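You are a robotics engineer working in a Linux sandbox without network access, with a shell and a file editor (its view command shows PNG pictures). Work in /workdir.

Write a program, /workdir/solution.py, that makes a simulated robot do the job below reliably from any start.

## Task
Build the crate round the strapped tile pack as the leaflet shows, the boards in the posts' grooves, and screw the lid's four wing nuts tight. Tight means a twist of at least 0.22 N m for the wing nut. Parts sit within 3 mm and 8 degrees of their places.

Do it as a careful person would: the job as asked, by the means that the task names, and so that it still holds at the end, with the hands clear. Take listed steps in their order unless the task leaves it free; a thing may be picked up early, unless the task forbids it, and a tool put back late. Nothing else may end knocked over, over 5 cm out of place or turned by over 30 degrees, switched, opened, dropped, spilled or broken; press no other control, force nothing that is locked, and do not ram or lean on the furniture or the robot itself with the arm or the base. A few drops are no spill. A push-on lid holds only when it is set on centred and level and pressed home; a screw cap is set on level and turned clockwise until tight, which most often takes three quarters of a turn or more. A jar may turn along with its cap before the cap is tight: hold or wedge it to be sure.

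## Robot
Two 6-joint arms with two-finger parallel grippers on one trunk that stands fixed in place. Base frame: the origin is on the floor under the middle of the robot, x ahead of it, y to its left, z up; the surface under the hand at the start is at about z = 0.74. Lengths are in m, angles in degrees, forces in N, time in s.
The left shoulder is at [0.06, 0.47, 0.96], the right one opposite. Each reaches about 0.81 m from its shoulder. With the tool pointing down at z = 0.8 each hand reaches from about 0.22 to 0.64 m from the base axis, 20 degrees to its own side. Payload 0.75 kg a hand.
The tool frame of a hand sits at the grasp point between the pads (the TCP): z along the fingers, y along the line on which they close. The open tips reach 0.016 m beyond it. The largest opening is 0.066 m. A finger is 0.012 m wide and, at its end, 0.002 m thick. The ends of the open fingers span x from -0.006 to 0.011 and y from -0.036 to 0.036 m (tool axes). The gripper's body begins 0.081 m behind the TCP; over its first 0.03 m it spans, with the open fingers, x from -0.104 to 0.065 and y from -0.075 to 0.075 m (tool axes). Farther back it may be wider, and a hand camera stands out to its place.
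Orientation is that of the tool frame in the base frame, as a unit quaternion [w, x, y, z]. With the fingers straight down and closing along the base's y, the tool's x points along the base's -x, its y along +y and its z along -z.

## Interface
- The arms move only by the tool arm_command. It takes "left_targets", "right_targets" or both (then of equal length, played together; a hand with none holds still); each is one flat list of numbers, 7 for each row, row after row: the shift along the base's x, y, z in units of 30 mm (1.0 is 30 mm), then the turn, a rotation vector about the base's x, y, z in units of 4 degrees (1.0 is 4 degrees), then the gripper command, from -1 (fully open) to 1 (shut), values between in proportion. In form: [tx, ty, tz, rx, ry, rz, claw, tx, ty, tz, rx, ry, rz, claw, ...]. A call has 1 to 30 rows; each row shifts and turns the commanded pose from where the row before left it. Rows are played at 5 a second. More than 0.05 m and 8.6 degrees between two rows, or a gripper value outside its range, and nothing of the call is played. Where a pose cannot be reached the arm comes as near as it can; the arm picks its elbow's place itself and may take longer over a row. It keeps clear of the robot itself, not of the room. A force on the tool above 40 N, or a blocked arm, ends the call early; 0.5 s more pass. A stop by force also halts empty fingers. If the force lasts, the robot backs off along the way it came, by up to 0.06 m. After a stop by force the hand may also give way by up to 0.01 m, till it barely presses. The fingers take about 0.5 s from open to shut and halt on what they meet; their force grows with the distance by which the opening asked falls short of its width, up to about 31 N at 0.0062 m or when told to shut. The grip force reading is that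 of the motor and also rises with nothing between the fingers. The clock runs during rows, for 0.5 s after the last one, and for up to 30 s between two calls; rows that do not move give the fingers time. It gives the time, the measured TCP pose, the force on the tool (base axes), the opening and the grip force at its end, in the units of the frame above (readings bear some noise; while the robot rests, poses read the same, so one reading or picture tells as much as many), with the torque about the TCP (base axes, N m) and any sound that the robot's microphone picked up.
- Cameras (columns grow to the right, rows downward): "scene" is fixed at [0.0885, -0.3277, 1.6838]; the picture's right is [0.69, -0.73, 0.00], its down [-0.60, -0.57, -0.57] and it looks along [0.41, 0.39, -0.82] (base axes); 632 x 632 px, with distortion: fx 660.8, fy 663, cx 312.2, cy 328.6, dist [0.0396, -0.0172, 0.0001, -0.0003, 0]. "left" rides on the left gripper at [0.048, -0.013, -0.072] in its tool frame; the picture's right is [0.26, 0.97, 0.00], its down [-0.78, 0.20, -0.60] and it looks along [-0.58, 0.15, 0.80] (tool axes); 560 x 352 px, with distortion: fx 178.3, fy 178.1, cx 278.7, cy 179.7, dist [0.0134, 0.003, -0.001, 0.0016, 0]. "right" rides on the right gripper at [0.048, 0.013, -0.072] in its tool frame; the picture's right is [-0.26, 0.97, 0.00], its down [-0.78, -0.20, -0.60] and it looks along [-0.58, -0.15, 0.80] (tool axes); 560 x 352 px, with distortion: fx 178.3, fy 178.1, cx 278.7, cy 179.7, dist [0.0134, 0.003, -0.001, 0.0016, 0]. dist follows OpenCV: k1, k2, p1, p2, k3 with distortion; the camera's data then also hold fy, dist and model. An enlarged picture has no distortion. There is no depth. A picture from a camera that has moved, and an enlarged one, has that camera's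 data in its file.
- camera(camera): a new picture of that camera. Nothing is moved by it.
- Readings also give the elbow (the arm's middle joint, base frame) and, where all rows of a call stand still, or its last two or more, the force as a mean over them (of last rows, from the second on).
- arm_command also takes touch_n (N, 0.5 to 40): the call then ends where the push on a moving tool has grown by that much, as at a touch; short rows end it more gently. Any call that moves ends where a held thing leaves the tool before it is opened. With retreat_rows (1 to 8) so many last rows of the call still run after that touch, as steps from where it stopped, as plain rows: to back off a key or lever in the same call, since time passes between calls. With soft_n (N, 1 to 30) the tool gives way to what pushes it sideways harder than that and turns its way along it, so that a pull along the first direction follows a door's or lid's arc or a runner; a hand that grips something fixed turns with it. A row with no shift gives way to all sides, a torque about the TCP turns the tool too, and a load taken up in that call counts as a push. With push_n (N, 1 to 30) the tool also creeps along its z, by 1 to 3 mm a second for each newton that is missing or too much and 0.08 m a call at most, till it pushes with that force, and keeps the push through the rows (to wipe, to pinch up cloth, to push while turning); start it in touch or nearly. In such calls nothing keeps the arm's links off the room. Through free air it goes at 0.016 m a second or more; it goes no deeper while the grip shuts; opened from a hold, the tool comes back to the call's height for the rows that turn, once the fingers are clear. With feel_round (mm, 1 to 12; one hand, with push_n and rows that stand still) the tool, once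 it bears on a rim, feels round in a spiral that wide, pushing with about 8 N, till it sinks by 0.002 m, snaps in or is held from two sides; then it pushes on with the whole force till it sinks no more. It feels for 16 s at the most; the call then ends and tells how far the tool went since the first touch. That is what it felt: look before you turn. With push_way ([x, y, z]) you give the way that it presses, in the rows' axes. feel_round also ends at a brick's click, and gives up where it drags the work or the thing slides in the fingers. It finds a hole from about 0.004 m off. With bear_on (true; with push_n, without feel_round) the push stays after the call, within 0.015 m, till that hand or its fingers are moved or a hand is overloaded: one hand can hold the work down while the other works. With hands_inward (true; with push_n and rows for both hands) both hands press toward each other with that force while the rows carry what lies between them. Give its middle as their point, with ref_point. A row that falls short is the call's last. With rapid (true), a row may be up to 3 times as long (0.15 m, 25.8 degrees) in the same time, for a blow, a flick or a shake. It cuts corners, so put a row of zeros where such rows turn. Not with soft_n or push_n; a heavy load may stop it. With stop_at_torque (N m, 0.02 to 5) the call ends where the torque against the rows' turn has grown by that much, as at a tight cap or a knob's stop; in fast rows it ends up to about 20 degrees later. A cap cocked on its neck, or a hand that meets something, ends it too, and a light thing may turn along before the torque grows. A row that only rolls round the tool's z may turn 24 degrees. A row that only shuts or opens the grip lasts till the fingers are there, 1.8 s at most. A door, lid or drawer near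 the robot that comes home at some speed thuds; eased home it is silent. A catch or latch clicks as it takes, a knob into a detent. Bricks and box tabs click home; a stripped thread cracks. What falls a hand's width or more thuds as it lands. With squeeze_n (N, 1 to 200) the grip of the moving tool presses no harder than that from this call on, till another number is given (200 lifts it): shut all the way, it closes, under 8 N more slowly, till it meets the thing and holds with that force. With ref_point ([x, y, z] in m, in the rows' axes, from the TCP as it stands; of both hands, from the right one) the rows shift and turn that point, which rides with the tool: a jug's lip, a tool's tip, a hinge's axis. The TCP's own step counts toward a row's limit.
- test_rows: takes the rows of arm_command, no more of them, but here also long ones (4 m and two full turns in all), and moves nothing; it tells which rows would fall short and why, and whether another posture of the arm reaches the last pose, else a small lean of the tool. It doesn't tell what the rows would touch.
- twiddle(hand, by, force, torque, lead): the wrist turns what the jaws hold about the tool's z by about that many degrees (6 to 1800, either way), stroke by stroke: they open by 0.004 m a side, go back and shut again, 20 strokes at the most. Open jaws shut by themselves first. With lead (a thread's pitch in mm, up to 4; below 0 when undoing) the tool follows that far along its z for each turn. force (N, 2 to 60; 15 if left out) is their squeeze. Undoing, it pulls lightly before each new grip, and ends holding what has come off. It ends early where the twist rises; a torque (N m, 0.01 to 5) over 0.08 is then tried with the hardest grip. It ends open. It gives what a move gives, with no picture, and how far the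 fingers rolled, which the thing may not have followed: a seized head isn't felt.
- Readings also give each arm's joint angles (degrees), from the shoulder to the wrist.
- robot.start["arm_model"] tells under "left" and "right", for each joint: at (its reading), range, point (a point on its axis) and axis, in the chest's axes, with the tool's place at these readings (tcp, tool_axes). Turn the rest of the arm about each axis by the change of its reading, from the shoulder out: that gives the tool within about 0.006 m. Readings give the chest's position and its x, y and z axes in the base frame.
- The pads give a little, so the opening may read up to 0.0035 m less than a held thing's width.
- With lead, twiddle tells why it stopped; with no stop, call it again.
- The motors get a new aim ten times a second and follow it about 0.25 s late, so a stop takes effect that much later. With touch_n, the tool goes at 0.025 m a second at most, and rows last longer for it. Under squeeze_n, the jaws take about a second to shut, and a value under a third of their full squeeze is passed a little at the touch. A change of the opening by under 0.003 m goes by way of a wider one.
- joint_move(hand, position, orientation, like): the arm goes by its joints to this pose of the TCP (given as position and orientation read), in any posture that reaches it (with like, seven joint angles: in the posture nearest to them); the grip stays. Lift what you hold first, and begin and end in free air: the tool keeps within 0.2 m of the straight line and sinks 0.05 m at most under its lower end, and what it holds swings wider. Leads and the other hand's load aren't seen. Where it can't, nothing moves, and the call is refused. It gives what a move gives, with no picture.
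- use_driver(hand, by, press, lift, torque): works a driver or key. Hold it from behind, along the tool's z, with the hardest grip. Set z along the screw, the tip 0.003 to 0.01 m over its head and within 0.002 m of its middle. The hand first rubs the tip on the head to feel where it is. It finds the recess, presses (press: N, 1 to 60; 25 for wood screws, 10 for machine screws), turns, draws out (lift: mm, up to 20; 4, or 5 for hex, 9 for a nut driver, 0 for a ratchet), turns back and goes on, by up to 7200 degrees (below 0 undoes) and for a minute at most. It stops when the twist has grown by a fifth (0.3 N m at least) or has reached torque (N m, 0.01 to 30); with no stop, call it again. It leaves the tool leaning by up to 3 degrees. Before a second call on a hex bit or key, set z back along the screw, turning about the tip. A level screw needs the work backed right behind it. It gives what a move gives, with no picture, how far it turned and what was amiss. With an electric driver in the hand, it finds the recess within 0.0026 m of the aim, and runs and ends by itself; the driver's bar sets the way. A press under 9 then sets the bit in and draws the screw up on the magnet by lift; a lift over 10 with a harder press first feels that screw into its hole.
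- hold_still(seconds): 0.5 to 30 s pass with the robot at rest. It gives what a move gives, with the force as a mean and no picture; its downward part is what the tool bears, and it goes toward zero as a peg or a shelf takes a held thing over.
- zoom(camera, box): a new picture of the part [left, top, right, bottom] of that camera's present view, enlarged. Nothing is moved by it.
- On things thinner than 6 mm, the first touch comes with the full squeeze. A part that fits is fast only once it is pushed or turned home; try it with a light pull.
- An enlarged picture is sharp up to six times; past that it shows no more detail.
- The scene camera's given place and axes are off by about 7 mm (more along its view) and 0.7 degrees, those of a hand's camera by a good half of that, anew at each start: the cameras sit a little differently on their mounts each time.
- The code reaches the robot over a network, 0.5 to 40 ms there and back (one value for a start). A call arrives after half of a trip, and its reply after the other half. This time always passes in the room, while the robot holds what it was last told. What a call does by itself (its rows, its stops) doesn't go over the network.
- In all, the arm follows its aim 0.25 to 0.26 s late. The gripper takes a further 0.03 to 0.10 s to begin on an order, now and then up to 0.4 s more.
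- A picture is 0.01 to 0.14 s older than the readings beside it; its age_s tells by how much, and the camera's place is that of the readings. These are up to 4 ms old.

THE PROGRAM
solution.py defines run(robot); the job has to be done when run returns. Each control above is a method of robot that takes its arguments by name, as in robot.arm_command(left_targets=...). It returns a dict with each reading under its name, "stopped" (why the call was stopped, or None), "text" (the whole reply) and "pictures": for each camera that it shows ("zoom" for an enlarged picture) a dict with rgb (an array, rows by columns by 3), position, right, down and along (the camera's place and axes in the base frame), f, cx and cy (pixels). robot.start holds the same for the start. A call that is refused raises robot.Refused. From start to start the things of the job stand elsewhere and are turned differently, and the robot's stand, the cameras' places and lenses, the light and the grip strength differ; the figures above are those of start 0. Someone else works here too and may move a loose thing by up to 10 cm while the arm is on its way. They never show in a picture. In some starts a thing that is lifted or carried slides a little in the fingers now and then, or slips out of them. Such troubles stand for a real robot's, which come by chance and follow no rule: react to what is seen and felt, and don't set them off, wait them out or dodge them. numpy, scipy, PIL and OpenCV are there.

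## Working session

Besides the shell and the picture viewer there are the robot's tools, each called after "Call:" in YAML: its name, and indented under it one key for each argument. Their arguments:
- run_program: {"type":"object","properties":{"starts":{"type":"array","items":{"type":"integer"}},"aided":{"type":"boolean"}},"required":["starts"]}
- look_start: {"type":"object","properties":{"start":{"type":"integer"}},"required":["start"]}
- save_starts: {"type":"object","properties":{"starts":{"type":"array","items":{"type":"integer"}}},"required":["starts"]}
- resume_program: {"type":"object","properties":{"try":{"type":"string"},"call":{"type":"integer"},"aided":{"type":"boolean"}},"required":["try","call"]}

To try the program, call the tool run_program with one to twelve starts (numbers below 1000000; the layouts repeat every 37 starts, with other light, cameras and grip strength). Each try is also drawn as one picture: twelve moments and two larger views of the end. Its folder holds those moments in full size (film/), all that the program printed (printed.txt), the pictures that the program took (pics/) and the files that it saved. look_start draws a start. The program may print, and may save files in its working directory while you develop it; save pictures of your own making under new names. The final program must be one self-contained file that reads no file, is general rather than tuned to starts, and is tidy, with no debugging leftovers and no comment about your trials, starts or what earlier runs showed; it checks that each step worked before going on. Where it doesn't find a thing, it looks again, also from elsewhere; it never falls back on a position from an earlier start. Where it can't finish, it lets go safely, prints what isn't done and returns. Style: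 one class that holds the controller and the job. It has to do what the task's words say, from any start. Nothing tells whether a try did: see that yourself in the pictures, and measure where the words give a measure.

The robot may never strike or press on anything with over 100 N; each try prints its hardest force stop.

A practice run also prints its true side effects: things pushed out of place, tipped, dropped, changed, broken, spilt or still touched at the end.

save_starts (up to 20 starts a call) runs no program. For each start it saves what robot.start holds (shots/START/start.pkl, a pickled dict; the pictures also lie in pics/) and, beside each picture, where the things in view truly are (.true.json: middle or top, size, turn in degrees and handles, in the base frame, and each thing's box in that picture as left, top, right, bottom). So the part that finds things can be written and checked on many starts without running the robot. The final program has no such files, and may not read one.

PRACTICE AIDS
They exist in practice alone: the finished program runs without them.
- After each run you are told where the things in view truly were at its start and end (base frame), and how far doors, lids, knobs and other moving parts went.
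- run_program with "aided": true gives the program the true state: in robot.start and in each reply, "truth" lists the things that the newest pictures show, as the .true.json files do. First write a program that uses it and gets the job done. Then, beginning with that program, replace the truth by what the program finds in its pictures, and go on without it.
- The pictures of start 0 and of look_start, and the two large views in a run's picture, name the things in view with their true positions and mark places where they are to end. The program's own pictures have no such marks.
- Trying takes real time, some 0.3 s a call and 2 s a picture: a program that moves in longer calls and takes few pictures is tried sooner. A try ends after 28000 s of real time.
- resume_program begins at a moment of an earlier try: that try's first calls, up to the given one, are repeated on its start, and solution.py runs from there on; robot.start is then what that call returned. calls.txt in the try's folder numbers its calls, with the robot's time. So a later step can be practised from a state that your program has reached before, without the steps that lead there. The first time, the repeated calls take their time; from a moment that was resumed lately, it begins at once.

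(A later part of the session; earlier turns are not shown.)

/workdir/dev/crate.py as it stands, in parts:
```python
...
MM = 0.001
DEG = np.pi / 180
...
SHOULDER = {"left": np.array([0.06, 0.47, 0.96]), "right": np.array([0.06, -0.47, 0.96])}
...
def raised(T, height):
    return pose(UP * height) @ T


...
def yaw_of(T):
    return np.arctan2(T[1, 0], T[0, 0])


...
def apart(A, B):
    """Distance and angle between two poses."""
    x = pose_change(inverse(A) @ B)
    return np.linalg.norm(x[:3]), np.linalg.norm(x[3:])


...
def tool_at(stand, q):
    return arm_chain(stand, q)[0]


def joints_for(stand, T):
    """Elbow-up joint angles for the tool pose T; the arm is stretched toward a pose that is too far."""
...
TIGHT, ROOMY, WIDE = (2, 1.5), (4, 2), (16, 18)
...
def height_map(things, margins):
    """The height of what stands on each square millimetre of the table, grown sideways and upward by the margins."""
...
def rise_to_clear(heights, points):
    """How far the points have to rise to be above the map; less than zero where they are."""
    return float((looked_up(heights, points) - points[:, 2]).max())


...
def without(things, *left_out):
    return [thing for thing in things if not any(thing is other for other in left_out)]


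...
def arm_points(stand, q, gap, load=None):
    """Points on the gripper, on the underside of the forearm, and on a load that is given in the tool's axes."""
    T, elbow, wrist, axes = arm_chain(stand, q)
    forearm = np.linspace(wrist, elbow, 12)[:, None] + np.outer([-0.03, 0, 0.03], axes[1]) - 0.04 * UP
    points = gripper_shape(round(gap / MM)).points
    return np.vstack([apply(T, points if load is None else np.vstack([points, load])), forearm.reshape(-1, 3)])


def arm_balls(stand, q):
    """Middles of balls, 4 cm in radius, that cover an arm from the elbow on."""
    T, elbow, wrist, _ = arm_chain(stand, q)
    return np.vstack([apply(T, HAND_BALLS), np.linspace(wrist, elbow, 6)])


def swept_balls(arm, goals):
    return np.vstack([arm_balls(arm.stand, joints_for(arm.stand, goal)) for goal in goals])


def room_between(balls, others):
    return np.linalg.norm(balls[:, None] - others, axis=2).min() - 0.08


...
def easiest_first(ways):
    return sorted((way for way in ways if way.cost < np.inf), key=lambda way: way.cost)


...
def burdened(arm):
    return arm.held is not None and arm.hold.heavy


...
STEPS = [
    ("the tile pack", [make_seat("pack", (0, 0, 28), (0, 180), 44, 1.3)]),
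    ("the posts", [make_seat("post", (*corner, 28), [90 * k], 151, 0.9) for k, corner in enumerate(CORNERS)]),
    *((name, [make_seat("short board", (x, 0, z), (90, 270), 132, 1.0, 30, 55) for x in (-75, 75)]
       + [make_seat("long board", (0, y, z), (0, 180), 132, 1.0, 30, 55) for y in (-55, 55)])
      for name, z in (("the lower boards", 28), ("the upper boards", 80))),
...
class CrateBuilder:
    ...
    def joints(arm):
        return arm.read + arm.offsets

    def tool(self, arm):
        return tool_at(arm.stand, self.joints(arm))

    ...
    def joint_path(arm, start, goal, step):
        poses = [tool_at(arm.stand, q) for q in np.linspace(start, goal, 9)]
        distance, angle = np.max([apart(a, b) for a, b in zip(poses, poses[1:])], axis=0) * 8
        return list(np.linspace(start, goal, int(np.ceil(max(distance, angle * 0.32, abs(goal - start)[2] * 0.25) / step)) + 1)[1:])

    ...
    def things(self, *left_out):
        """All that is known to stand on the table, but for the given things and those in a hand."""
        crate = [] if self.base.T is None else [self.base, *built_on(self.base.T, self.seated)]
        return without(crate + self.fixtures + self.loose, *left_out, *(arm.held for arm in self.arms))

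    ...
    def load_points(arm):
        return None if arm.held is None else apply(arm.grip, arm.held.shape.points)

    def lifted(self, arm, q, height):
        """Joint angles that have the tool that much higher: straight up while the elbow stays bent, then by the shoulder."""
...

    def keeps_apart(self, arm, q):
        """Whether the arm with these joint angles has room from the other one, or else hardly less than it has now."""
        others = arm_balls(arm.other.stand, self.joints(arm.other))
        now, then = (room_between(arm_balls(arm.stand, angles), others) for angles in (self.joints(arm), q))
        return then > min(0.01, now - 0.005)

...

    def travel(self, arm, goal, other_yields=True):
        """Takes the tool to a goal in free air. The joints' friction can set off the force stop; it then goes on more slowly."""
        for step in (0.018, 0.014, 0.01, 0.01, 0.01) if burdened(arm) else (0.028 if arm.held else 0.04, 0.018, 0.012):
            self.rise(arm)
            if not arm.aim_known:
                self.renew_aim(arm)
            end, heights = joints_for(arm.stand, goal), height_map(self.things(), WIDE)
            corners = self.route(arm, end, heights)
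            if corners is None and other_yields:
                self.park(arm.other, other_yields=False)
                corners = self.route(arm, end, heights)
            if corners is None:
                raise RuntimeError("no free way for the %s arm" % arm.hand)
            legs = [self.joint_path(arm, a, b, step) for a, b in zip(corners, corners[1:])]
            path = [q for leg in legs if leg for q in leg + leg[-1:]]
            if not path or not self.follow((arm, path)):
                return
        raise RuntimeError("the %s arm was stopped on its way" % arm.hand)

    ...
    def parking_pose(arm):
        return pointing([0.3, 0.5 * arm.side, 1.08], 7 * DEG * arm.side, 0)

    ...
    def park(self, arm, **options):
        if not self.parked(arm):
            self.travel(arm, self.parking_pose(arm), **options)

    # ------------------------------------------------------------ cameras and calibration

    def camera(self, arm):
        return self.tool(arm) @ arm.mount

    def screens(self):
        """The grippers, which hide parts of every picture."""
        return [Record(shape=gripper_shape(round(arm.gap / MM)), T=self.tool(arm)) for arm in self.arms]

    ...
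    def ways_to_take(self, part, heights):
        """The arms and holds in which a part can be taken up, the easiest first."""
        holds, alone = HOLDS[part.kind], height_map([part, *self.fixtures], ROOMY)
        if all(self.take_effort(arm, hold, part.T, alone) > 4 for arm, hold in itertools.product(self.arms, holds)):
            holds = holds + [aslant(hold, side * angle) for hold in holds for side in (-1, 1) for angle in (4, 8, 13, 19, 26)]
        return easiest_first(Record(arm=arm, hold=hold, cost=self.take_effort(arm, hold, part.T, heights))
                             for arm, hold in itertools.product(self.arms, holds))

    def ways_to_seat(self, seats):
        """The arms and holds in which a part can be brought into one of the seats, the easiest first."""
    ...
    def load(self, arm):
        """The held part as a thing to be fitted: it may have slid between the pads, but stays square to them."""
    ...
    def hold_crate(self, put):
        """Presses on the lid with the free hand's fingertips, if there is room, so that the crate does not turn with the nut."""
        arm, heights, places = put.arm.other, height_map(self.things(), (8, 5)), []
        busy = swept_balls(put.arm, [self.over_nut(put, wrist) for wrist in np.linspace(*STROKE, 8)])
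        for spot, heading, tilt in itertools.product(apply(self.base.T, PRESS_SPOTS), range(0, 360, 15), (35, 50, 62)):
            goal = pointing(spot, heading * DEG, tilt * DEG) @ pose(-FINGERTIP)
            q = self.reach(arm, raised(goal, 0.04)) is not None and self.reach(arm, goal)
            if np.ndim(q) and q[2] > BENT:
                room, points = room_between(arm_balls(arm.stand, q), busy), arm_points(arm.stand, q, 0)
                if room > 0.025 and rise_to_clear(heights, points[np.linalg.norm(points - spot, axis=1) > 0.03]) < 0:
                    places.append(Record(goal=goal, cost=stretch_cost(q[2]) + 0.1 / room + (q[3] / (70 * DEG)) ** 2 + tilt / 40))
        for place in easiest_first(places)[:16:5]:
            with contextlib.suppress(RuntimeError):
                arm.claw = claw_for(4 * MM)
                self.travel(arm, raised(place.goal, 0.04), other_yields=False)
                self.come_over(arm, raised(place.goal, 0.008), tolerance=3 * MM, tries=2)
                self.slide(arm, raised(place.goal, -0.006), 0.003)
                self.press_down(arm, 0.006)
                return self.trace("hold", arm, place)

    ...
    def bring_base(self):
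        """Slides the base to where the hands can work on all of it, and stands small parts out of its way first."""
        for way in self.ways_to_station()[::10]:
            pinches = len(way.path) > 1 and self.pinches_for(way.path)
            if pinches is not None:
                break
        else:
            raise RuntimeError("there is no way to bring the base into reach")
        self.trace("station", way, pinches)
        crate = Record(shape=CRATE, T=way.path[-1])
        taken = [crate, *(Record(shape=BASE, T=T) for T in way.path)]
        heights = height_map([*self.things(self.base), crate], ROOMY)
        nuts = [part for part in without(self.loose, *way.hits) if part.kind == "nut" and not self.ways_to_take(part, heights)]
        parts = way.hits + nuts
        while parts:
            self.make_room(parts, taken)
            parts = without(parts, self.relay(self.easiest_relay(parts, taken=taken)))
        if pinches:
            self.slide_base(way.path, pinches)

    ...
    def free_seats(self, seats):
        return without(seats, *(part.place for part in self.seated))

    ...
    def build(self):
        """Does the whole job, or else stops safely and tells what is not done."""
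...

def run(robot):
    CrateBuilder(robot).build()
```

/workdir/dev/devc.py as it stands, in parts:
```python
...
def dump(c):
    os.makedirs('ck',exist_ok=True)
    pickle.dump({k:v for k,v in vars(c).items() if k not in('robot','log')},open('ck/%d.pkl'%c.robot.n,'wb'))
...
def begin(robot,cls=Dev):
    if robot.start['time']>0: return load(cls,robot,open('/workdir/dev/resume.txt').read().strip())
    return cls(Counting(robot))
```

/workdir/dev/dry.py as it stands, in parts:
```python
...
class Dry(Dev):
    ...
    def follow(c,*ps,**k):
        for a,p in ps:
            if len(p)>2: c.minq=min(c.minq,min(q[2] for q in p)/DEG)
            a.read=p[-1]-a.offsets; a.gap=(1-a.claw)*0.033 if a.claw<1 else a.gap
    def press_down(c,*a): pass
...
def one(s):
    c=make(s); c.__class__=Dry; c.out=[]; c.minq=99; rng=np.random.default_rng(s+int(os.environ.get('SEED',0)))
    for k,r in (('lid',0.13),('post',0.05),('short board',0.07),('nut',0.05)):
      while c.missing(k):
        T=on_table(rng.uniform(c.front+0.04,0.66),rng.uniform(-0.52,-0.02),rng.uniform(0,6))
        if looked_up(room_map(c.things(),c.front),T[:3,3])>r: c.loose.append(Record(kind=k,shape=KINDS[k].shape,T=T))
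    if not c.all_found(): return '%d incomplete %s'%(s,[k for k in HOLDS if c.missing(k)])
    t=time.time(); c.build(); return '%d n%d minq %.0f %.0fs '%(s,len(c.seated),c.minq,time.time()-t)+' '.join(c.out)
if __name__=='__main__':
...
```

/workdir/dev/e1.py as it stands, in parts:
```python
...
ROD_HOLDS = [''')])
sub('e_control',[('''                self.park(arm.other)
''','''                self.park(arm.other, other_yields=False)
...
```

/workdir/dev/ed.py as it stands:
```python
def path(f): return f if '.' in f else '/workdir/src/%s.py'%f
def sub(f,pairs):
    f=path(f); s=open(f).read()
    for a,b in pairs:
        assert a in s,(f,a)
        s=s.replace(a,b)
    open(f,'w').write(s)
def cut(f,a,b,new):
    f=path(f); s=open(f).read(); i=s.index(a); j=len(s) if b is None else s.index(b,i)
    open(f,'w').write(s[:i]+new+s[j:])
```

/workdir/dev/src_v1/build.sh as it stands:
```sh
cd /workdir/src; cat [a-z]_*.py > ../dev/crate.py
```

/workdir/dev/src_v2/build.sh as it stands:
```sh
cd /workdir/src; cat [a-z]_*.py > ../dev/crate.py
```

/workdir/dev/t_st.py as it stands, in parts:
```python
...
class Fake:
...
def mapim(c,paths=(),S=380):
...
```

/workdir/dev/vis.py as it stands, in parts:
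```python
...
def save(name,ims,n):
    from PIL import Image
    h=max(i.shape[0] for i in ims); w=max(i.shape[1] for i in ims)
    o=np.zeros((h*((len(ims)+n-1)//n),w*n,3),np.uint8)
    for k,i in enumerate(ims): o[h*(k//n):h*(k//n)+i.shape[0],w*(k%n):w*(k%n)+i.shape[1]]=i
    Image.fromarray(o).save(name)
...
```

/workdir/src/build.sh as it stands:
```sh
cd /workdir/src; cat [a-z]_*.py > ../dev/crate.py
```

```bash
cd /workdir/dev; cat exp.py; cat t_st.py; cat lay.py | head -40
```

```text
from aid import *
NAMES={'crate base':'base','strapped tile pack':'pack','grooved post':'post','long side board':'long board','short side board':'short board','crate lid':'lid','wing nut':'nut'}
def report(c,truth):
    for t in truth:
        k=NAMES[t['name']]; T=tpose(t); c2=[p.T for p in c.loose if p.kind==k] if k!='base' else [c.base.T]
        if not c2: print(k,'NONE'); continue
        P=min(c2,key=lambda P:apart(P,T)[0]); e=(P-T)[:2,3]/MM; a=wrapped(yaw_of(P)-yaw_of(T),KINDS[k].period)/DEG
        if np.hypot(*e)>9 or abs(a)>3 or k=='base': print(k,'err',e,'%.1f'%a)
    print('missing',{k:c.missing(k) for k in HOLDS if c.missing(k)},'fixtures',len(c.fixtures),'least',{k:round(float(min([p.score for p in c.loose if p.kind==k],default=0)),2) for k in HOLDS})
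import sys,glob; from devc import *
from lay import layout
import lay
class Fake:
    Refused=ValueError
    def __init__(s): s.start=pickle.load(open('/workdir/shots/0/start.pkl','rb'))
def make(s):
    c=Dev(Counting(Fake()))
    for t in layout(s):
        k=NAMES.get(t['name'])
        if k=='base': c.base.T=levelled(tpose(t))
        elif k:
            c.loose.append(Record(kind=k,shape=KINDS[k].shape,T=levelled(tpose(t),KINDS[k].foot)))
            if KINDS[k].foot: c.fixtures.append(Record(shape=RACK,T=levelled(tpose(t))))
    c.front=min(apply(t.T,t.shape.corners)[:,0].min() for t in [c.base,*c.loose])-0.025
    if s==36: c.front=0.33
    return c
def mapim(c,paths=(),S=380):
    im=np.full((300,500,3),255,np.uint8); P=lambda p:(int(280-p[1]*S),int(330-p[0]*S))
    for h in SHOULDER: cv2.circle(im,P(SHOULDER[h]),int(0.562*S),(180,180,255),1)
    def box(t,col,w=1): cv2.polylines(im,[np.array([P(p) for p in apply(t.T,t.shape.corners)[[0,2,6,4]]])],True,col,w)
    for t in c.things(): box(t,(0,0,0))
    for T in paths: box(Record(shape=BASE,T=T),(255,150,0))
    if len(paths): box(Record(shape=BASE,T=paths[-1]),(255,0,0),2)
    cv2.line(im,P((c.front,1)),P((c.front,-1)),(0,200,0)); cv2.rectangle(im,(0,0),(499,299),(0,0,0))
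    return im
if __name__=='__main__':
    ims=[]
    for s in map(int,sys.argv[1:]):
        c=make(s); t=time.time(); ways=c.ways_to_station(); t1=time.time()-t
        for k,way in enumerate(ways[::10]):
            pins=len(way.path)>1 and c.pinches_for(way.path)
            if pins is not None: break
        if not ways: print(s,'NONE'); ims.append(mapim(c)); continue
        print(s,len(ways),k,'%.1fs %.1fs'%(t1,time.time()-t-t1),*[f1([*T[:2,3]/MM,yaw_of(T)/DEG]) for T in (way.path[0],way.path[-1])],'cost %.1f'%way.cost,len(way.hits),pins and ['%.1f'%p.cost for p in pins])
        ims.append(label(mapim(c,way.path[::4]+way.path[-1:]),str(s)))
    save('a.png',ims,4)
import json,glob,numpy as np,cv2,pickle
from kin import *
def layout(s):
    th=[]
    for f in sorted(glob.glob(f'/workdir/shots/{s}/pics/*.true.json')):
        for t in json.load(open(f))['things']:
            if not any(u['name']==t['name'] and np.hypot(*(np.array(u['centre'])-t['centre'])[:2])<0.004 for u in th): th.append(t)
    return th
if __name__=='__main__':
    from vis import save
    ims=[]
    S=380
    for s in range(37):
        im=np.full((300,500,3),255,np.uint8)
        P=lambda p:(int(260-p[1]*S+20),int(330-p[0]*S))
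        for h in SH:
            cv2.circle(im,P(SH[h]),int(0.575*S),(180,180,255),1); cv2.circle(im,P(SH[h]),int(0.53*S),(220,220,255),1)
        for t in layout(s):
            c=np.array(t['centre']); R=rz(D(t['yaw'])); a,b=t['size'][:2]
            pts=np.array([P(c+R@[i*a/2,j*b/2,0]) for i,j in[(1,1),(1,-1),(-1,-1),(-1,1)]])
            col={'crate base':(200,120,0),'strapped tile pack':(0,150,0),'grooved post':(150,0,0),'crate lid':(200,0,200)}.get(t['name'],(0,0,0))
            cv2.polylines(im,[pts],True,col,1)
            if t['name']=='crate base':
                for i in(-1,1):
                    for j in(-1,1): cv2.circle(im,P(c+R@[i*.075,j*.055,0]),2,col,-1)
        cv2.putText(im,str(s),(5,20),0,0.7,(0,0,0),2); cv2.rectangle(im,(0,0),(499,299),(0,0,0))
        ims.append(im)
    save('lay0.png',ims[:20],4); save('lay1.png',ims[20:],4)
```

```bash
cd /workdir/dev; cat aid.py; cat > mk.py <<'E'
"""mk.py [runfile]: solution.py = crate.py + logging subclass + run, in one file"""
import re,sys,subprocess
subprocess.run(['sh','/workdir/src/build.sh'])
def body(f): return ''.join(l for l in open('/workdir/dev/'+f) if not re.match(r'from (crate|aid|exp|devc) import|import sys; sys.path',l))
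crate=open('/workdir/dev/crate.py').read()
crate=crate[:crate.index('def run(robot):')]
open('/workdir/solution.py','w').write(crate+body('aid.py')+body('exp.py')+body('devc.py')+body(sys.argv[1] if len(sys.argv)>1 else 'whole.py'))
E
python3 mk.py; cd ..; python3 -c "import solution"; grep -n "import" solution.py
```

```text
import pickle,time,numpy as np,cv2
from crate import *
from PIL import Image
np.set_printoptions(precision=2,suppress=True,linewidth=200)
def tpose(t): return pose([*t['centre'][:2],t['foot_top_z'][0]],turn_z(t['yaw']*DEG))
def draw(view,shape,T,img=None,col=(0,255,0),others=(),scale=1):
    im=cv2.resize(view.rgb,None,fx=scale,fy=scale,interpolation=cv2.INTER_CUBIC) if img is None else img
    for u in seen_edges(view,shape,T,others).uv: cv2.circle(im,tuple(np.round((u+.5)*scale-.5).astype(int).tolist()),0 if scale<2 else 1,col,-1)
    return im
def save(name,ims,n):
    h=max(i.shape[0] for i in ims); w=max(i.shape[1] for i in ims)
    o=np.zeros((h*((len(ims)+n-1)//n),w*n,3),np.uint8)
    for k,i in enumerate(ims): o[h*(k//n):h*(k//n)+i.shape[0],w*(k%n):w*(k%n)+i.shape[1]]=i
    Image.fromarray(o).save(name)
def label(im,t):
    cv2.putText(im,t,(4,16),0,0.5,(0,0,0),3); cv2.putText(im,t,(4,16),0,0.5,(255,255,0),1); return im
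def slim(v): return Record(**{k:x for k,x in vars(v).items() if k not in('lab','gx','gy')})
def fat(s):
    v=make_view(dict(rgb=s.rgb,f=s.focal,cx=s.middle[0],cy=s.middle[1]),s.camera); vars(v).update(vars(s)); return v
def rect(view,T,u0,u1,v0,v1,s=4,grid=10,ax=(0,1),at=0):
    """plane of frame T spanned by axes ax, third coordinate = at (mm)"""
    U,V=np.meshgrid(np.arange(u0,u1,1/s),np.arange(v1,v0,-1/s)); P=np.full(U.shape+(3,),float(at)); P[...,ax[0]]=U; P[...,ax[1]]=V
    uv=pixels(view,apply(inverse(view.camera)@T,P*MM)).astype(np.float32)
    im=cv2.remap(view.rgb,uv,None,cv2.INTER_CUBIC)
    if grid:
        for u in range(int(np.ceil(u0/grid))*grid,int(u1),grid):
            for v in range(int(np.ceil(v0/grid))*grid,int(v1),grid):
                cv2.circle(im,(int((u-u0)*s),int((v1-v)*s)),2 if u==0 or v==0 else 1,(0,255,0) if u%50 and v%50 else (0,255,255),-1)
            if u%(2*grid)==0: cv2.putText(im,str(u),(int((u-u0)*s)-8,12),0,0.35,(255,255,0))
        for v in range(int(np.ceil(v0/grid))*grid,int(v1),grid):
            if v%(2*grid)==0: cv2.putText(im,str(v),(0,int((v1-v)*s)+4),0,0.35,(255,255,0))
    return im
SHAPES={k:v.shape for k,v in KINDS.items()}; SHAPES['rack']=RACK
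2:import contextlib
3:import functools
4:import itertools
5:from types import SimpleNamespace as Record
7:import cv2
8:import numpy as np
9:from scipy.sparse import coo_matrix, csgraph
1976:import pickle,time,numpy as np,cv2
1977:from PIL import Image
2016:import os,sys
2080:            import traceback; c.say('TROUBLE',a[0],[f.name for f in traceback.extract_tb(a[0].__traceback__)][1:],loud=True)
```

```bash
cd /workdir; for p in "042_start26 -12.4" "045_start21 -21.2" "045_start31 -22.5" "042_start17 -8.5" "042_start7 -8.6" "044_start24 -27.9" "044_start27 -7.6"; do set -- $p; n=$(grep -n "grip.* $2\]" runs/$1/log.txt | head -1 | cut -d: -f1); echo == $1; head -$n runs/$1/log.txt | grep "PLAN\|RELAY" | tail -1; sed -n "$((n-2)),$((n+3))p" runs/$1/log.txt | cut -c1-170; done; cat runs/044_start24/printed.txt runs/044_start28/printed.txt; ls runs/044_start24
```

```text
== 042_start26
312 362s PLAN post left tilt 0 [ 75. -55.  28.] from [461.3 449.3] short 0 cost 2.7
319 373s grasp [-0.7 -0.3  0.5]
320 375s shut 29.1
322 377s grip left [  0.4   1.7 -12.4][ 0.8 -0.2  0.1] 0.64/0.59/318
327 392s grip left [ 0.1  0.1 -2. ][ 0.1 -0.   0. ] 0.60/0.50/319
330 392s measure [ 0.6 -0.6 -0.4][-0.1 -0.1  0.1] 0.74/939 | [ 0.1 -0.  -0. ][-0. -0.  0.] 0.58/894 cam [0. 0. 0.][0. 0. 0.]
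330 392s align [[ 1.8 -0.9 12.9]]
== 045_start21
226 282s PLAN post left tilt 0 [-75.  55.  28.] from [430.4 174.5] short 0 cost 1.8
234 296s shut 28.8
236 297s grip left [0.1 0.1 0.5][-0.2 -0.2  0. ] 0.82/0.54/162
239 306s grip left [ -0.6  -0.1 -21.2][-0.3  0.3 -0.1] 0.76/0.59/169
242 306s measure [-0.4  0.4 -0.3][ 0.2  0.2 -0. ] 0.67/1710 | [-0.6 -0.1 -0.2][-0.1  0.3 -0.1] 0.75/782 cam [0. 0. 0.][0. 0. 0.]
242 306s align [[ 0.1 -0.3 -3.7]]
243 309s down [ 0.4 -0.7  1. ]
== 045_start31
712 931s PLAN long board left tilt 10 [  0. -55.  80.] from [441.4 250.3] short 0 cost 3.5
758 1007s   over [[ 0.3 -0.8  1.9] [ 0.7 -0.9  1.4]] [ 0.   0.2 -0.2]
759 1008s   over [[0.4 0.3 0.3] [0.4 0.3 0.5]] [-0.2 -0.1  0. ]
760 1008s grip left [ -0.6   1.2 -22.5][-0.   1.2  0.1] 0.39/0.00/127
763 1008s measure [-0.6  0.6 -0.1][-0.1  0.   0.1] 0.40/1493 | [ 2.   1.3 -0.3][-0.  -0.3  0. ] 0.19/868 | [1.  0.6 0.2][0.2 0.2 0.5] 0.59/362 | [-0.3 -0.   0.3][-0.3  0.
763 1008s align [[  1.3   1.4 -17. ] [  1.3   1.3 -18.9]]
764 1013s down [-0.5 -0.   0.4]
== 042_start17
265 332s PLAN post left tilt 30 [ 75. -55.  28.] from [335.9 339.8] short 0 cost 5.6
289 371s   over [[-0.1  1.   0.4]] [-0.2  0.   0.1]
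290 373s   over [[1.2 0.7 0. ]] [ 0. -0.  0.]
291 373s grip left [-0.1 19.7 -8.5][11.5  0.1  0. ] 0.57/0.00/156
294 373s measure [1.  1.1 0.6][ 0.1 -0.1  0.4] 0.61/1217 | [-0.1 -0.1  0.3][-0.2  0.1 -0.1] 0.56/497 cam [0. 0. 0.][0. 0. 0.]
294 373s align [[-3.5 20.2 -2.8]]
295 375s down [4.9 1.9 2.9]
== 042_start7
543 682s PLAN long board left tilt 0 [ 0. 55. 28.] from [513.2 294.2] short 0 cost 4.0
605 763s   over [[-0.4 -1.8  2.7] [-0.6 -1.8  1.9]] [-0.2 -0.4 -0. ]
606 765s   over [[ 0.1 -0.4  1.6] [-0.1 -0.4  1. ]] [-0.1 -0.3  0. ]
607 765s grip left [ 8.3  0.5 -8.6][ -0.1 -14.5   0.1] 0.46/0.00/153
610 765s measure [ 0.4 -0.5  0.6][-0.  -0.1  0.2] 0.51/614 | [3.  0.2 2.8][-0.  -0.6  0.1] 0.51/614 | [0.8 0.8 0.4][ 0.  -0.  -0.1] 0.72/318 | [-0.1  0.8  0.7][0.  0.3 4.
610 765s align [[ 13.7   0.5 -18.2] [  9.   -0.5  16.2]]
612 769s   over [[ 0.6 -0.1  0.5] [ 0.6 -0.1  0.1]] [ 0.  -0.2  0.1]
== 044_start24
296 381s PLAN post left tilt 0 [ 75. -55.  28.] from [450.4 522.7] short 0 cost 3.2
305 398s shut 29.
307 400s grip left [-0.2 -0.5  0.6][-0.1  0.4  0. ] 0.75/0.64/282
311 410s grip left [  1.1  -0.3 -27.9][ 0.2 -0.5 -0.1] 0.70/0.65/290
314 410s measure [ 0.1 -0.1  0.7][-0.  -0.1  0. ] 0.66/2260 | [ 1.2 -0.  -0.1][ 0.  -0.5 -0.3] 0.66/1037 cam [0. 0. 0.][0. 0. 0.]
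314 410s align [[0.3 1.8 0. ]]
315 412s TROUBLE the post has slid in the fingers ['<lambda>', 'fill_seat', 'enter', 'insist_on_grip']
== 044_start27
1117 1571s RELAY nut right tilt 10 [ 676.7 -415.8] [249.5  -1.1] cost 4.7
1123 1580s grasp [ 0.7  0.  -0.2]
1124 1581s shut 2.9
1126 1583s grip right [-1.7  0.  -7.6][-0.   7.2  0. ] 0.97/0.00/1
1129 1592s grip right [ 4.2 -0.  -1.1][ -0.  -13.8   0. ] 0.95/0.00/1
1131 1595s   over [[-0.7 -0.4 -3.5]] [-0.2 -0.1  0.1]
1132 1597s   over [[0.8 0.6 1. ]] [-0.  0. -0.]
315 412s TROUBLE the post has slid in the fingers ['<lambda>', 'fill_seat', 'enter', 'insist_on_grip']
868 1158s TROUBLE the lid has slipped out of the fingers ['<lambda>', 'fill_seat', 'enter', 'errors_at_mouth', 'measure', 'check_grip', 'load', 'lose']
902 1204s TROUBLE the lid is not where it was ['<lambda>', 'fill_seat', 'pick', 'grasp', 'refit', 'lose']
1456 2125s seated 18 cpu 140
204 272s TROUBLE the pack has slid in the fingers ['<lambda>', 'fill_seat', 'enter', 'insist_on_grip']
211 292s TROUBLE the pack has slipped out of the fingers ['empty_hands', 'set_down', 'check_grip', 'load', 'lose']
1292 1930s seated 18 cpu 142
calls.txt
ck
dbg
film
film.png
log.txt
pics
printed.txt
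solution.py
st
```

```bash
cd /workdir/dev; cat dry_map.py; cat > t_33.py <<'E'
from dry import *
import dry
s=int(sys.argv[1])
class D2(Dry):
    def trace(c,tag,*a):
        if tag=='trouble' and not hasattr(c,'done'):
            c.done=1; pickle.dump({k:v for k,v in vars(c).items() if k not in('robot','log')},open('/tmp/1.pkl','wb')); save('a.png',[cv2.resize(mapim(c),None,fx=2,fy=2)],1); print(a[0]); raise SystemExit
        Dry.trace(c,tag,*a)
dry.Dry=D2
one(s)
E
python3 t_33.py 33; python3 - <<'E'
from dry import *
c=load(Dry,Fake(),'/tmp/1.pkl'); c.out=[]
seats=c.free_seats(STEPS[3][1]); seats=[s for s in seats if s.kind==seats[0].kind]
parts=[p for p in c.loose if p.kind==seats[0].kind]
print('front',c.front,f1(c.base.T[:3,3]/MM),yaw_of(c.base.T)/DEG)
puts=c.ways_to_seat(seats); print([(p.arm.hand,p.hold.tilt,round(p.cost,1),round(p.short/MM)) for p in puts[:20]])
h=height_map(c.things(),ROOMY)
for p in parts:
    print(f1(p.T[:3,3]/MM),yaw_of(p.T)/DEG,[(w.arm.hand,w.hold.tilt,round(w.cost,1)) for w in c.ways_to_take(p,h)][:30])
E
```

```text
from dry import *
def one2(s):
    c=make(s); c.__class__=Dry; c.out=[]; c.minq=99; rng=np.random.default_rng(s+int(os.environ.get('SEED',0)))
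    while c.missing('nut'):
        T=on_table(rng.uniform(c.front+0.04,0.66),rng.uniform(-0.52,-0.02),rng.uniform(0,6))
        if looked_up(room_map(c.things(),c.front),T[:3,3])>0.05: c.loose.append(Record(kind='nut',shape=KINDS['nut'].shape,T=T))
    a=mapim(c); c.build(); return [label(a,str(s)),mapim(c)]
if __name__=='__main__':
    import multiprocessing as mp
    with mp.Pool(2) as p: ims=sum(p.map(one2,map(int,sys.argv[1:])),[])
    save('a.png',ims,2)
there is no way to bring the next part into reach
front 0.19726985308971343 [297.  31. 740.] -93.0
[('left', 0, np.float64(0.0), 0), ('left', 0, np.float64(0.0), 0), ('left', 0, np.float64(0.0), 0), ('left', 0, np.float64(0.0), 0), ('left', 10, np.float64(0.4), 0), ('left', 10, np.float64(0.4), 0), ('left', 10, np.float64(0.4), 0), ('left', 10, np.float64(0.4), 0), ('left', 0, np.float64(0.5), 0), ('left', 0, np.float64(0.5), 0), ('left', 0, np.float64(0.5), 0), ('left', 0, np.float64(0.5), 0), ('left', 0, np.float64(0.5), 0), ('left', 0, np.float64(0.5), 0), ('left', 0, np.float64(0.5), 0), ('left', 0, np.float64(0.5), 0), ('left', -10, np.float64(0.7), 0), ('left', -10, np.float64(0.7), 0), ('left', -10, np.float64(0.7), 0), ('left', -10, np.float64(0.7), 0)]
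[ 283. -124.  748.] 9.0 []
```

View /workdir/dev/a.png

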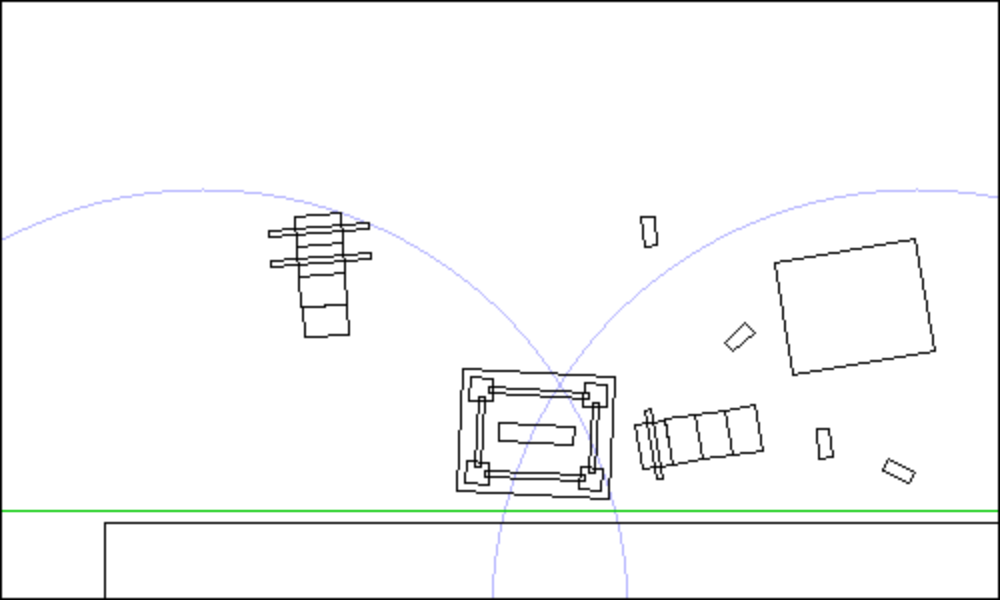

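```bash
cd /workdir/dev; python3 - <<'E'
from ed import *
sub('h_job',[
("""        heights = height_map([*self.things(self.base), crate], ROOMY)
        nuts = [part for part in without(self.loose, *way.hits) if part.kind == "nut" and not self.ways_to_take(part, heights)]
        parts = way.hits + nuts
""","""        later = [part for part in without(self.loose, *way.hits) if part.kind not in ("pack", "post")]
        parts = way.hits + [part for part in later if not self.ways_to_take(part, height_map([part, crate, *self.fixtures], ROOMY))]
"""),
("and stands small parts out of its way first.","and first stands aside what it would hit or hem in."),
])
E
sh ../src/build.sh; (OMP_NUM_THREADS=1 python3 dry.py $(seq 0 36) > /tmp/d0.txt; SEED=100 OMP_NUM_THREADS=1 python3 dry.py $(seq 0 36) > /tmp/d1.txt); grep -h "TROUBLE\|incomplete" /tmp/d0.txt /tmp/d1.txt | cut -c1-400; grep -h "^33\|^9 " /tmp/d0.txt /tmp/d1.txt | cut -c1-300; awk '{print $2}' /tmp/d0.txt /tmp/d1.txt | sort | uniq -c
```

```text
16 n6 minq 43 8s r:nuL0 paL0 poL0 poL0 poL0 poL0 r:shR0 shL0 r:shR0 shL0 TROUBLE[no free way for the right arm ['fill_seat', 'pick', 'hover', 'travel', 'park', 'travel']] shL0 TROUBLE[no free way for the right arm ['fill_seat', 'pick', 'hover', 'travel', 'park', 'travel']] shL0 TROUBLE[no free way for the right arm ['fill_seat', 'pick', 'hover', 'travel', 'park', 'travel']] shL0 TROUBLE[no free wa
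9 n0 minq 42 9s r:poR0 r:shR0 TROUBLE[there is no way to bring the next part into reach ['relay']] TROUBLE[there is no way to bring the next part into reach ['relay']] TROUBLE[there is no way to bring the next part into reach ['relay']] TROUBLE[there is no way to bring the next part into reach ['relay']] TROUBLE[there is no way to bring the next part into reach ['relay']]
9 n18 minq 40 12s r:poR0 r:shR0 paL10 poL0 poR0 poL0 poL30 shR0 shR10 loL0 loL-20(q41) shR0 shR10 loL0 loL30 liR0 nuR0 H3.2/50 nuR0 H3.6/62 r:nuR10 nuR0 H4.7/62 r:nuR30^ nuL0 H3.7/62
33 n18 minq 42 13s r:poR0 r:poL0 r:shR0 paL10 poR0 poL0 poL0 poL10 shR0 r:shR20 shL0 loL0 loL0 shR0 r:shR20 shL0 loL0 loL0 liR0 nuR0 H3.4/62 nuR0 H4.2/62 r:nuR0^ nuL0 H3.9/50 r:nuR10^ nuL0 H4.0/62
9 n0 minq 42 9s r:poR0 r:shR0 TROUBLE[there is no way to bring the next part into reach ['relay']] TROUBLE[there is no way to bring the next part into reach ['relay']] TROUBLE[there is no way to bring the next part into reach ['relay']] TROUBLE[there is no way to bring the next part into reach ['rel
33 n18 minq 42 13s r:poR0 r:poL0 r:shR0 paL10 poR0 poL0 poL0 poL10 shR0 r:shR20 shL0 loL0 loL0 shR0 r:shR20 shL0 loL0 loL0 liR0 nuR0 H3.4/62 nuR0 H4.2/62 r:nuR20^ nuL0 H3.9/50 r:nuR20^ nuL0 H4.0/62
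      2 done:
      1 n0
     72 n18
      1 n6
```

```bash
cd /workdir/dev; grep -l "^16 n6" /tmp/d?.txt; python3 t_33.py 16; python3 - <<'E'
from dry import *
c=load(Dry,Fake(),'/tmp/1.pkl'); c.out=[]
for a in c.arms: print(a.hand,f1(c.tool(a)[:3,3]/MM),f1(c.joints(a)/DEG),a.held and a.held.kind)
L,R=c.arms
print('room',room_between(arm_balls(L.stand,c.joints(L)),arm_balls(R.stand,c.joints(R))))
h=height_map(c.things(),WIDE); end=joints_for(R.stand,c.parking_pose(R)); start=c.joints(R); others=arm_balls(L.stand,c.joints(L))
ends=[(q,arm_points(R.stand,q,R.gap,None)) for q in (start,end)]
for level in np.arange(.86,1.1,.06):
    rises=[max(0,level-p[:,2].min(),rise_to_clear(h,p)) for _,p in ends]; high=[c.lifted(R,q,r) for (q,_),r in zip(ends,rises)]
    ac=c.joint_path(R,*high,0.014)
    print(level,f1(np.array(rises)/MM),f1([room_between(arm_balls(R.stand,q),others)/MM for q in [high[0]]+ac][:12]),max(rise_to_clear(h,arm_points(R.stand,q,R.gap,None)) for q in ac))
E
SEED=100 python3 t_33.py 9
```

```text
/tmp/d0.txt
no free way for the right arm
left [251.  129.9 963.7] [-60.7   8.3  98.1  -0.   73.6  32.3] None
right [312.   0. 830.] [  61.8   44.2   66.1    0.    69.7 -118.2] None
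room 0.014396190105998755
0.86 [46.  0.] [-6.9  0.8  8.8 10.9  9.2  8.5  8.7  9.8 11.8 14.7 18.3 22.6] -0.05471772607816594
0.9199999999999999 [106.   0.] [-23.6 -24.9 -24.9 -23.7 -21.3 -17.8 -13.5  -8.4  -2.7   3.5  10.1  17. ] -0.11382886379103163
0.9799999999999999 [166.   0.] [-21.2 -19.  -15.9 -12.1  -7.6  -2.5   3.    9.   15.2  21.7  28.4  35.3] -0.17306086963389133
1.0399999999999998 [226.   0.] [-14.8  -5.6   3.7  13.1  22.5  31.9  41.3  50.7  57.5  62.1  66.9  72. ] -0.23293857857464406
1.0999999999999996 [286.  36.] [  7.9  15.9  24.1  32.5  41.   49.6  58.3  67.   75.7  84.4  93.2 101.9] -0.2921131559424437
there is no way to bring the next part into reach
```

View /workdir/dev/a.png

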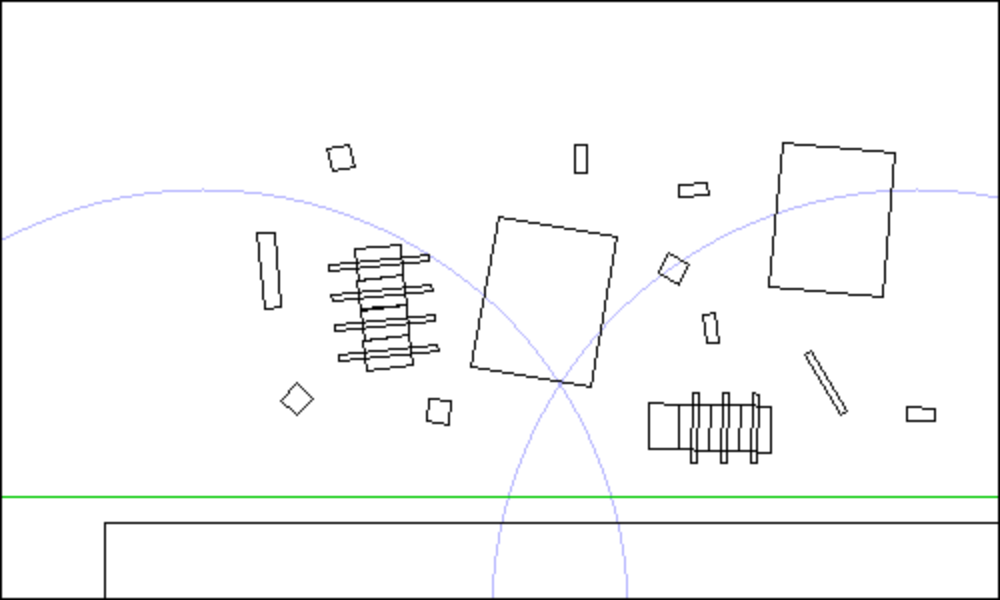

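```bash
cd /workdir/dev; python3 - <<'E'
from ed import *
sub('e_control',[
("""        for step in (0.018, 0.014, 0.01, 0.01, 0.01) if burdened(arm)""","""        column = swept_balls(arm, [raised(goal, height) for height in (-0.06, 0, 0.06)])
        if other_yields and room_between(column, arm_balls(arm.other.stand, self.joints(arm.other))) < 0.025:
            self.send_away(arm.other)
        for step in (0.018, 0.014, 0.01, 0.01, 0.01) if burdened(arm)"""),
("""                self.park(arm.other, other_yields=False)
""","""                self.send_away(arm.other)
"""),
("""            self.travel(arm, self.parking_pose(arm), **options)
""","""            self.travel(arm, self.parking_pose(arm), **options)

    def send_away(self, arm):
        \"\"\"Parks an arm that is in the other one's way, if need be after the other one.\"\"\"
        try:
            self.park(arm, other_yields=False)
        except RuntimeError:
            self.park(arm.other, other_yields=False)
            self.park(arm, other_yields=False)
"""),
])
sub('dry.py',[("        for a,p in ps:\n","""        for a,p in ps:
            if len(ps)==1: c.minroom=min([c.minroom]+[room_between(arm_balls(a.stand,q),arm_balls(a.other.stand,c.joints(a.other))) for q in p])
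"""),("c.minq=99;","c.minq=99; c.minroom=1;"),("'%d n%d minq %.0f %.0fs '%(s,len(c.seated),c.minq,","'%d n%d minq %.0f room %.0f %.0fs '%(s,len(c.seated),c.minq,c.minroom/MM,"),
("rng.uniform(-0.52,-0.02),rng.uniform(0,6))\n        if ","rng.uniform(-0.52,-0.02),rng.uniform(0,6))\n        if np.hypot(*(T[:2,3]-SHOULDER['right'][:2]))<0.68 and ")])
E
sh ../src/build.sh; (OMP_NUM_THREADS=1 python3 dry.py $(seq 0 36) > /tmp/d0.txt; SEED=100 OMP_NUM_THREADS=1 python3 dry.py $(seq 0 36) > /tmp/d1.txt); grep -h "TROUBLE\|incomplete" /tmp/d0.txt /tmp/d1.txt | cut -c1-400;  awk '{print $2}' /tmp/d0.txt /tmp/d1.txt | sort | uniq -c; awk '{printf "%s ",$6}' /tmp/d0.txt /tmp/d1.txt
```

```text
     74 n18
-19 12 -7 14 25 18 10 7 11 -2 12 20 11 11 15 11 17 8 14 11 12 2 34 17 7 26 -1 10 -4 15 11 18 23 12 6 7 26 -19 12 -7 14 25 18 10 7 11 -2 16 20 11 11 15 11 17 17 14 11 1 2 34 17 7 26 -1 10 -4 15 11 18 23 13 6 7 30 
```

```bash
cd /workdir/dev; cat > t_room.py <<'E'
from dry import *
import dry,traceback
class D2(Dry):
    def follow(c,*ps,**k):
        if len(ps)==1:
            a,p=ps[0]; r=[room_between(arm_balls(a.stand,q),arm_balls(a.other.stand,c.joints(a.other))) for q in p]
            if min(r)<0.005: print(len(c.seated),a.hand,[f.name for f in traceback.extract_stack()][-6:-1],f1(np.array(r)/MM))
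        Dry.follow(c,*ps,**k)
dry.Dry=D2
for s in sys.argv[1:]: print(s); one(int(s))
E
OMP_NUM_THREADS=1 python3 t_room.py 0 2 9 21 26 28 | cut -c1-260
```

```text
0
15 left ['<lambda>', 'fill_seat', 'approach', 'attend', 'travel'] [ 33.   27.9  29.7  11.2  -1.5  -5.2   1.3  13.9  13.9  12.8  11.4  11.5  13.4  17.   22.1  28.4  35.8  44.   52.9  54.7  56.5  59.1  62.4  66.5  71.3  76.9  83.   89.7  97.  104.7 112.9 112.9 1
17 left ['<lambda>', 'fill_seat', 'approach', 'attend', 'travel'] [ 32.2  27.9   5.  -12.4 -19.3 -12.4  -2.9  -0.4  -1.6   2.1  15.6  15.6  18.6  22.3  26.5  31.4  36.8  42.7  49.1  55.8  62.9  70.2  73.7  75.3  77.1  79.3  81.8  84.6  87.9  91.5  95.5  95.5  
2
0 right ['persist', 'bring_base', 'slide_base', 'hover', 'travel'] [487.7 487.7 475.8 462.4 447.5 431.2 413.5 394.4 371.1 345.6 318.6 289.1 258.3 226.3 193.3 159.4 124.6  89.3  53.7  18.9  18.9   1.3   1.3  -0.8   2.3   2.3   4.8   6.8   6.8  22.8  22.8]
0 right ['hover', 'travel', 'send_away', 'park', 'travel'] [  7.2   2.5  -7.2  -3.5  12.7  12.7  30.3  51.5  67.7  83.  100.1 117.  132.1 148.2 164.9 182.  199.2 216.4 233.3 250.  266.3 282.2 297.6 312.4 326.7 340.4 353.5 353.5 344.1 344.1]
10 right ['fill_seat', 'within_grasp', 'relay', 'set_down', 'travel'] [220.9 217.6 217.  219.2 214.7 212.4 213.  213.  202.3 192.1 182.4 173.3 164.8 156.8 149.5 142.7 134.6 119.1 104.1  89.7  76.2  63.6  52.1  42.   33.2  26.1  20.6  16.8  14.6  14.6   4.9  -0
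9
7 left ['<lambda>', 'fill_seat', 'pick', 'hover', 'travel'] [61.  47.2 41.8 47.1 47.1 30.8 21.3 19.4 24.9 33.3 36.7 41.4 52.6 52.6 36.9 22.9 22.9 10.8  2.3  2.3 -2.3 -1.4 -1.4  3.9 13.6 13.6 26.1 40.7 40.7 59.5 65.7 65.7]
21
0 left ['<lambda>', 'fill_seat', 'pick', 'hover', 'travel'] [  5.6   2.   15.4  15.4  16.8  15.9  17.6  22.2  29.7  39.7  52.   66.2  82.2  99.5 118.  137.6 158.1 179.3 201.2 221.5 242.4 261.2 261.2 256.  251.6 251.6 248.6 246.6 246.6 246.1 246.5 246.5 249.2 2
26
0 left ['<lambda>', 'fill_seat', 'pick', 'hover', 'travel'] [ 12.5  -1.4   3.4  25.2  55.5  55.5  39.4  32.7  37.2  51.9  74.1 101.2 131.5 164.2 198.4 233.9 268.  303.  303.  297.9 293.5 293.5 287.8 282.5 282.5 278.7 275.6 275.6 273.9 273.1 273.1 273.7 275.2 2
28
0 left ['<lambda>', 'fill_seat', 'pick', 'hover', 'travel'] [ 10.6  -3.7   3.6  29.   29.   19.3  23.6  40.4  65.2  94.7 125.7 156.3 188.8 222.4 256.6 291.2 325.9 325.9 320.  314.7 314.7 310.7 307.4 307.4 305.4 304.1 304.1 304.1 304.9 304.9 307.8 311.6 311.6]
```

```bash
cd /workdir/dev; python3 - <<'E'
from ed import *
cut('e_control','    def keeps_apart(','    def travel(','''    def keeps_apart(self, arm, q, least=0.008):
        """Whether the arm with these joint angles has that much room from the other one, or else hardly less than now."""
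        others = arm_balls(arm.other.stand, self.joints(arm.other))
        now, then = (room_between(arm_balls(arm.stand, angles), others) for angles in (self.joints(arm), q))
        return then > min(least, now - 0.005)

    def route(self, arm, end, least=0.008):
        """Joint angles by way of which the arm gets past the other arm and over the things, and down to the end; or None."""
        start, load, heights = self.joints(arm), self.load_points(arm), height_map(self.things(), WIDE)
        ends = [(q, arm_points(arm.stand, q, arm.gap, load)) for q in (start, end)]
        near = apart(tool_at(arm.stand, start), tool_at(arm.stand, end))[0] < 0.06
        for level in [0] * int(near) + list(np.arange(0.86, 1.1, 0.03)):
            rises = [max(0, level - points[:, 2].min(), rise_to_clear(heights, points)) for _, points in ends]
            high = [self.lifted(arm, q, rise) for (q, _), rise in zip(ends, rises)]
            corners = [start, *high, *(self.lifted(arm, end, h) for h in np.arange(rises[1] - 0.04, 0.01, -0.04)), end]
            legs = [self.joint_path(arm, a, b, 0.014) for a, b in zip(corners, corners[1:])]
            if (all(rise_to_clear(heights, arm_points(arm.stand, q, arm.gap, load)) < (-0.02 if level else 0.004) for q in legs[1])
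                    and all(self.keeps_apart(arm, q, least) for leg in legs for q in leg)):
                return corners
        return None

''')
sub('e_control',[
("""            end, heights = joints_for(arm.stand, goal), height_map(self.things(), WIDE)
            corners = self.route(arm, end, heights)
            if corners is None and other_yields:
                self.send_away(arm.other)
                corners = self.route(arm, end, heights)
""","""            end = joints_for(arm.stand, goal)
            corners = self.route(arm, end)
            if corners is None and other_yields:
                self.send_away(arm.other)
            corners = corners or self.route(arm, end) or self.route(arm, end, -0.012)
"""),
])
E
sh ../src/build.sh; OMP_NUM_THREADS=1 python3 dry.py $(seq 0 36) > /tmp/d0.txt; grep -h "TROUBLE\|incomplete" /tmp/d0.txt | cut -c1-400;  awk '{print $2}' /tmp/d0.txt | sort | uniq -c; awk '{printf "%s ",$6}' /tmp/d0.txt
```

```text
     37 n18
14 -8 7 14 25 9 10 9 -6 12 8 20 11 9 15 10 1 9 14 11 12 13 34 1 8 26 14 -4 14 -5 11 18 10 12 13 7 26 
```

```bash
cd /workdir/dev; python3 - <<'E'
from ed import *
sub('e_control',[
("""            corners = corners or self.route(arm, end) or self.route(arm, end, -0.012)
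""","""            for least in (0.008, 0, -0.006, -0.012):
                corners = corners or self.route(arm, end, least)
"""),
])
E
sh ../src/build.sh; OMP_NUM_THREADS=1 python3 t_room.py 1 8 27 29 | cut -c1-220; python3 mk.py
```

```text
1
15 right ['<lambda>', 'fill_seat', 'tighten', 'hold_crate', 'travel'] [108.7 123.7 137.6 152.  152.  128.7 107.7  89.2  72.3  54.8  40.2  29.2  22.3  19.2   8.   -3.1  -8.4  -5.    8.2  25.2  34.6  40.4  40.4  44.   39. 
8
27
29
16 left ['<lambda>', 'fill_seat', 'tighten', 'hold_crate', 'travel'] [122.4 132.6 146.7 163.6 163.6 138.1 114.4  92.5  72.6  54.7  38.9  25.2  13.9   5.4   0.8   0.6  -1.9  -5.   -1.5  -5.    4.6   7.3   7.3  13.5  13.5 
```

```bash
cd /workdir/dev; python3 - <<'E'
from ed import *
sub('h_job',[
("""        for place in easiest_first(places)[:16:5]:
""","""        places = sorted(easiest_first(places)[:24:4], key=lambda place: not self.route(arm, joints_for(arm.stand, raised(place.goal, 0.04))))
        for place in places[:4]:
"""),
])
E
sh ../src/build.sh; OMP_NUM_THREADS=1 python3 t_room.py 1 29 | cut -c1-220; python3 mk.py
```

```text
1
15 right ['<lambda>', 'fill_seat', 'tighten', 'hold_crate', 'travel'] [108.7 123.7 137.6 152.  152.  130.3 110.4  92.6  77.   62.7  48.6  37.4  29.7  24.6  16.7   5.2  -2.9  -5.6  -1.3  10.3  28.1  36.1  42.8  42.8  37.8
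29
```

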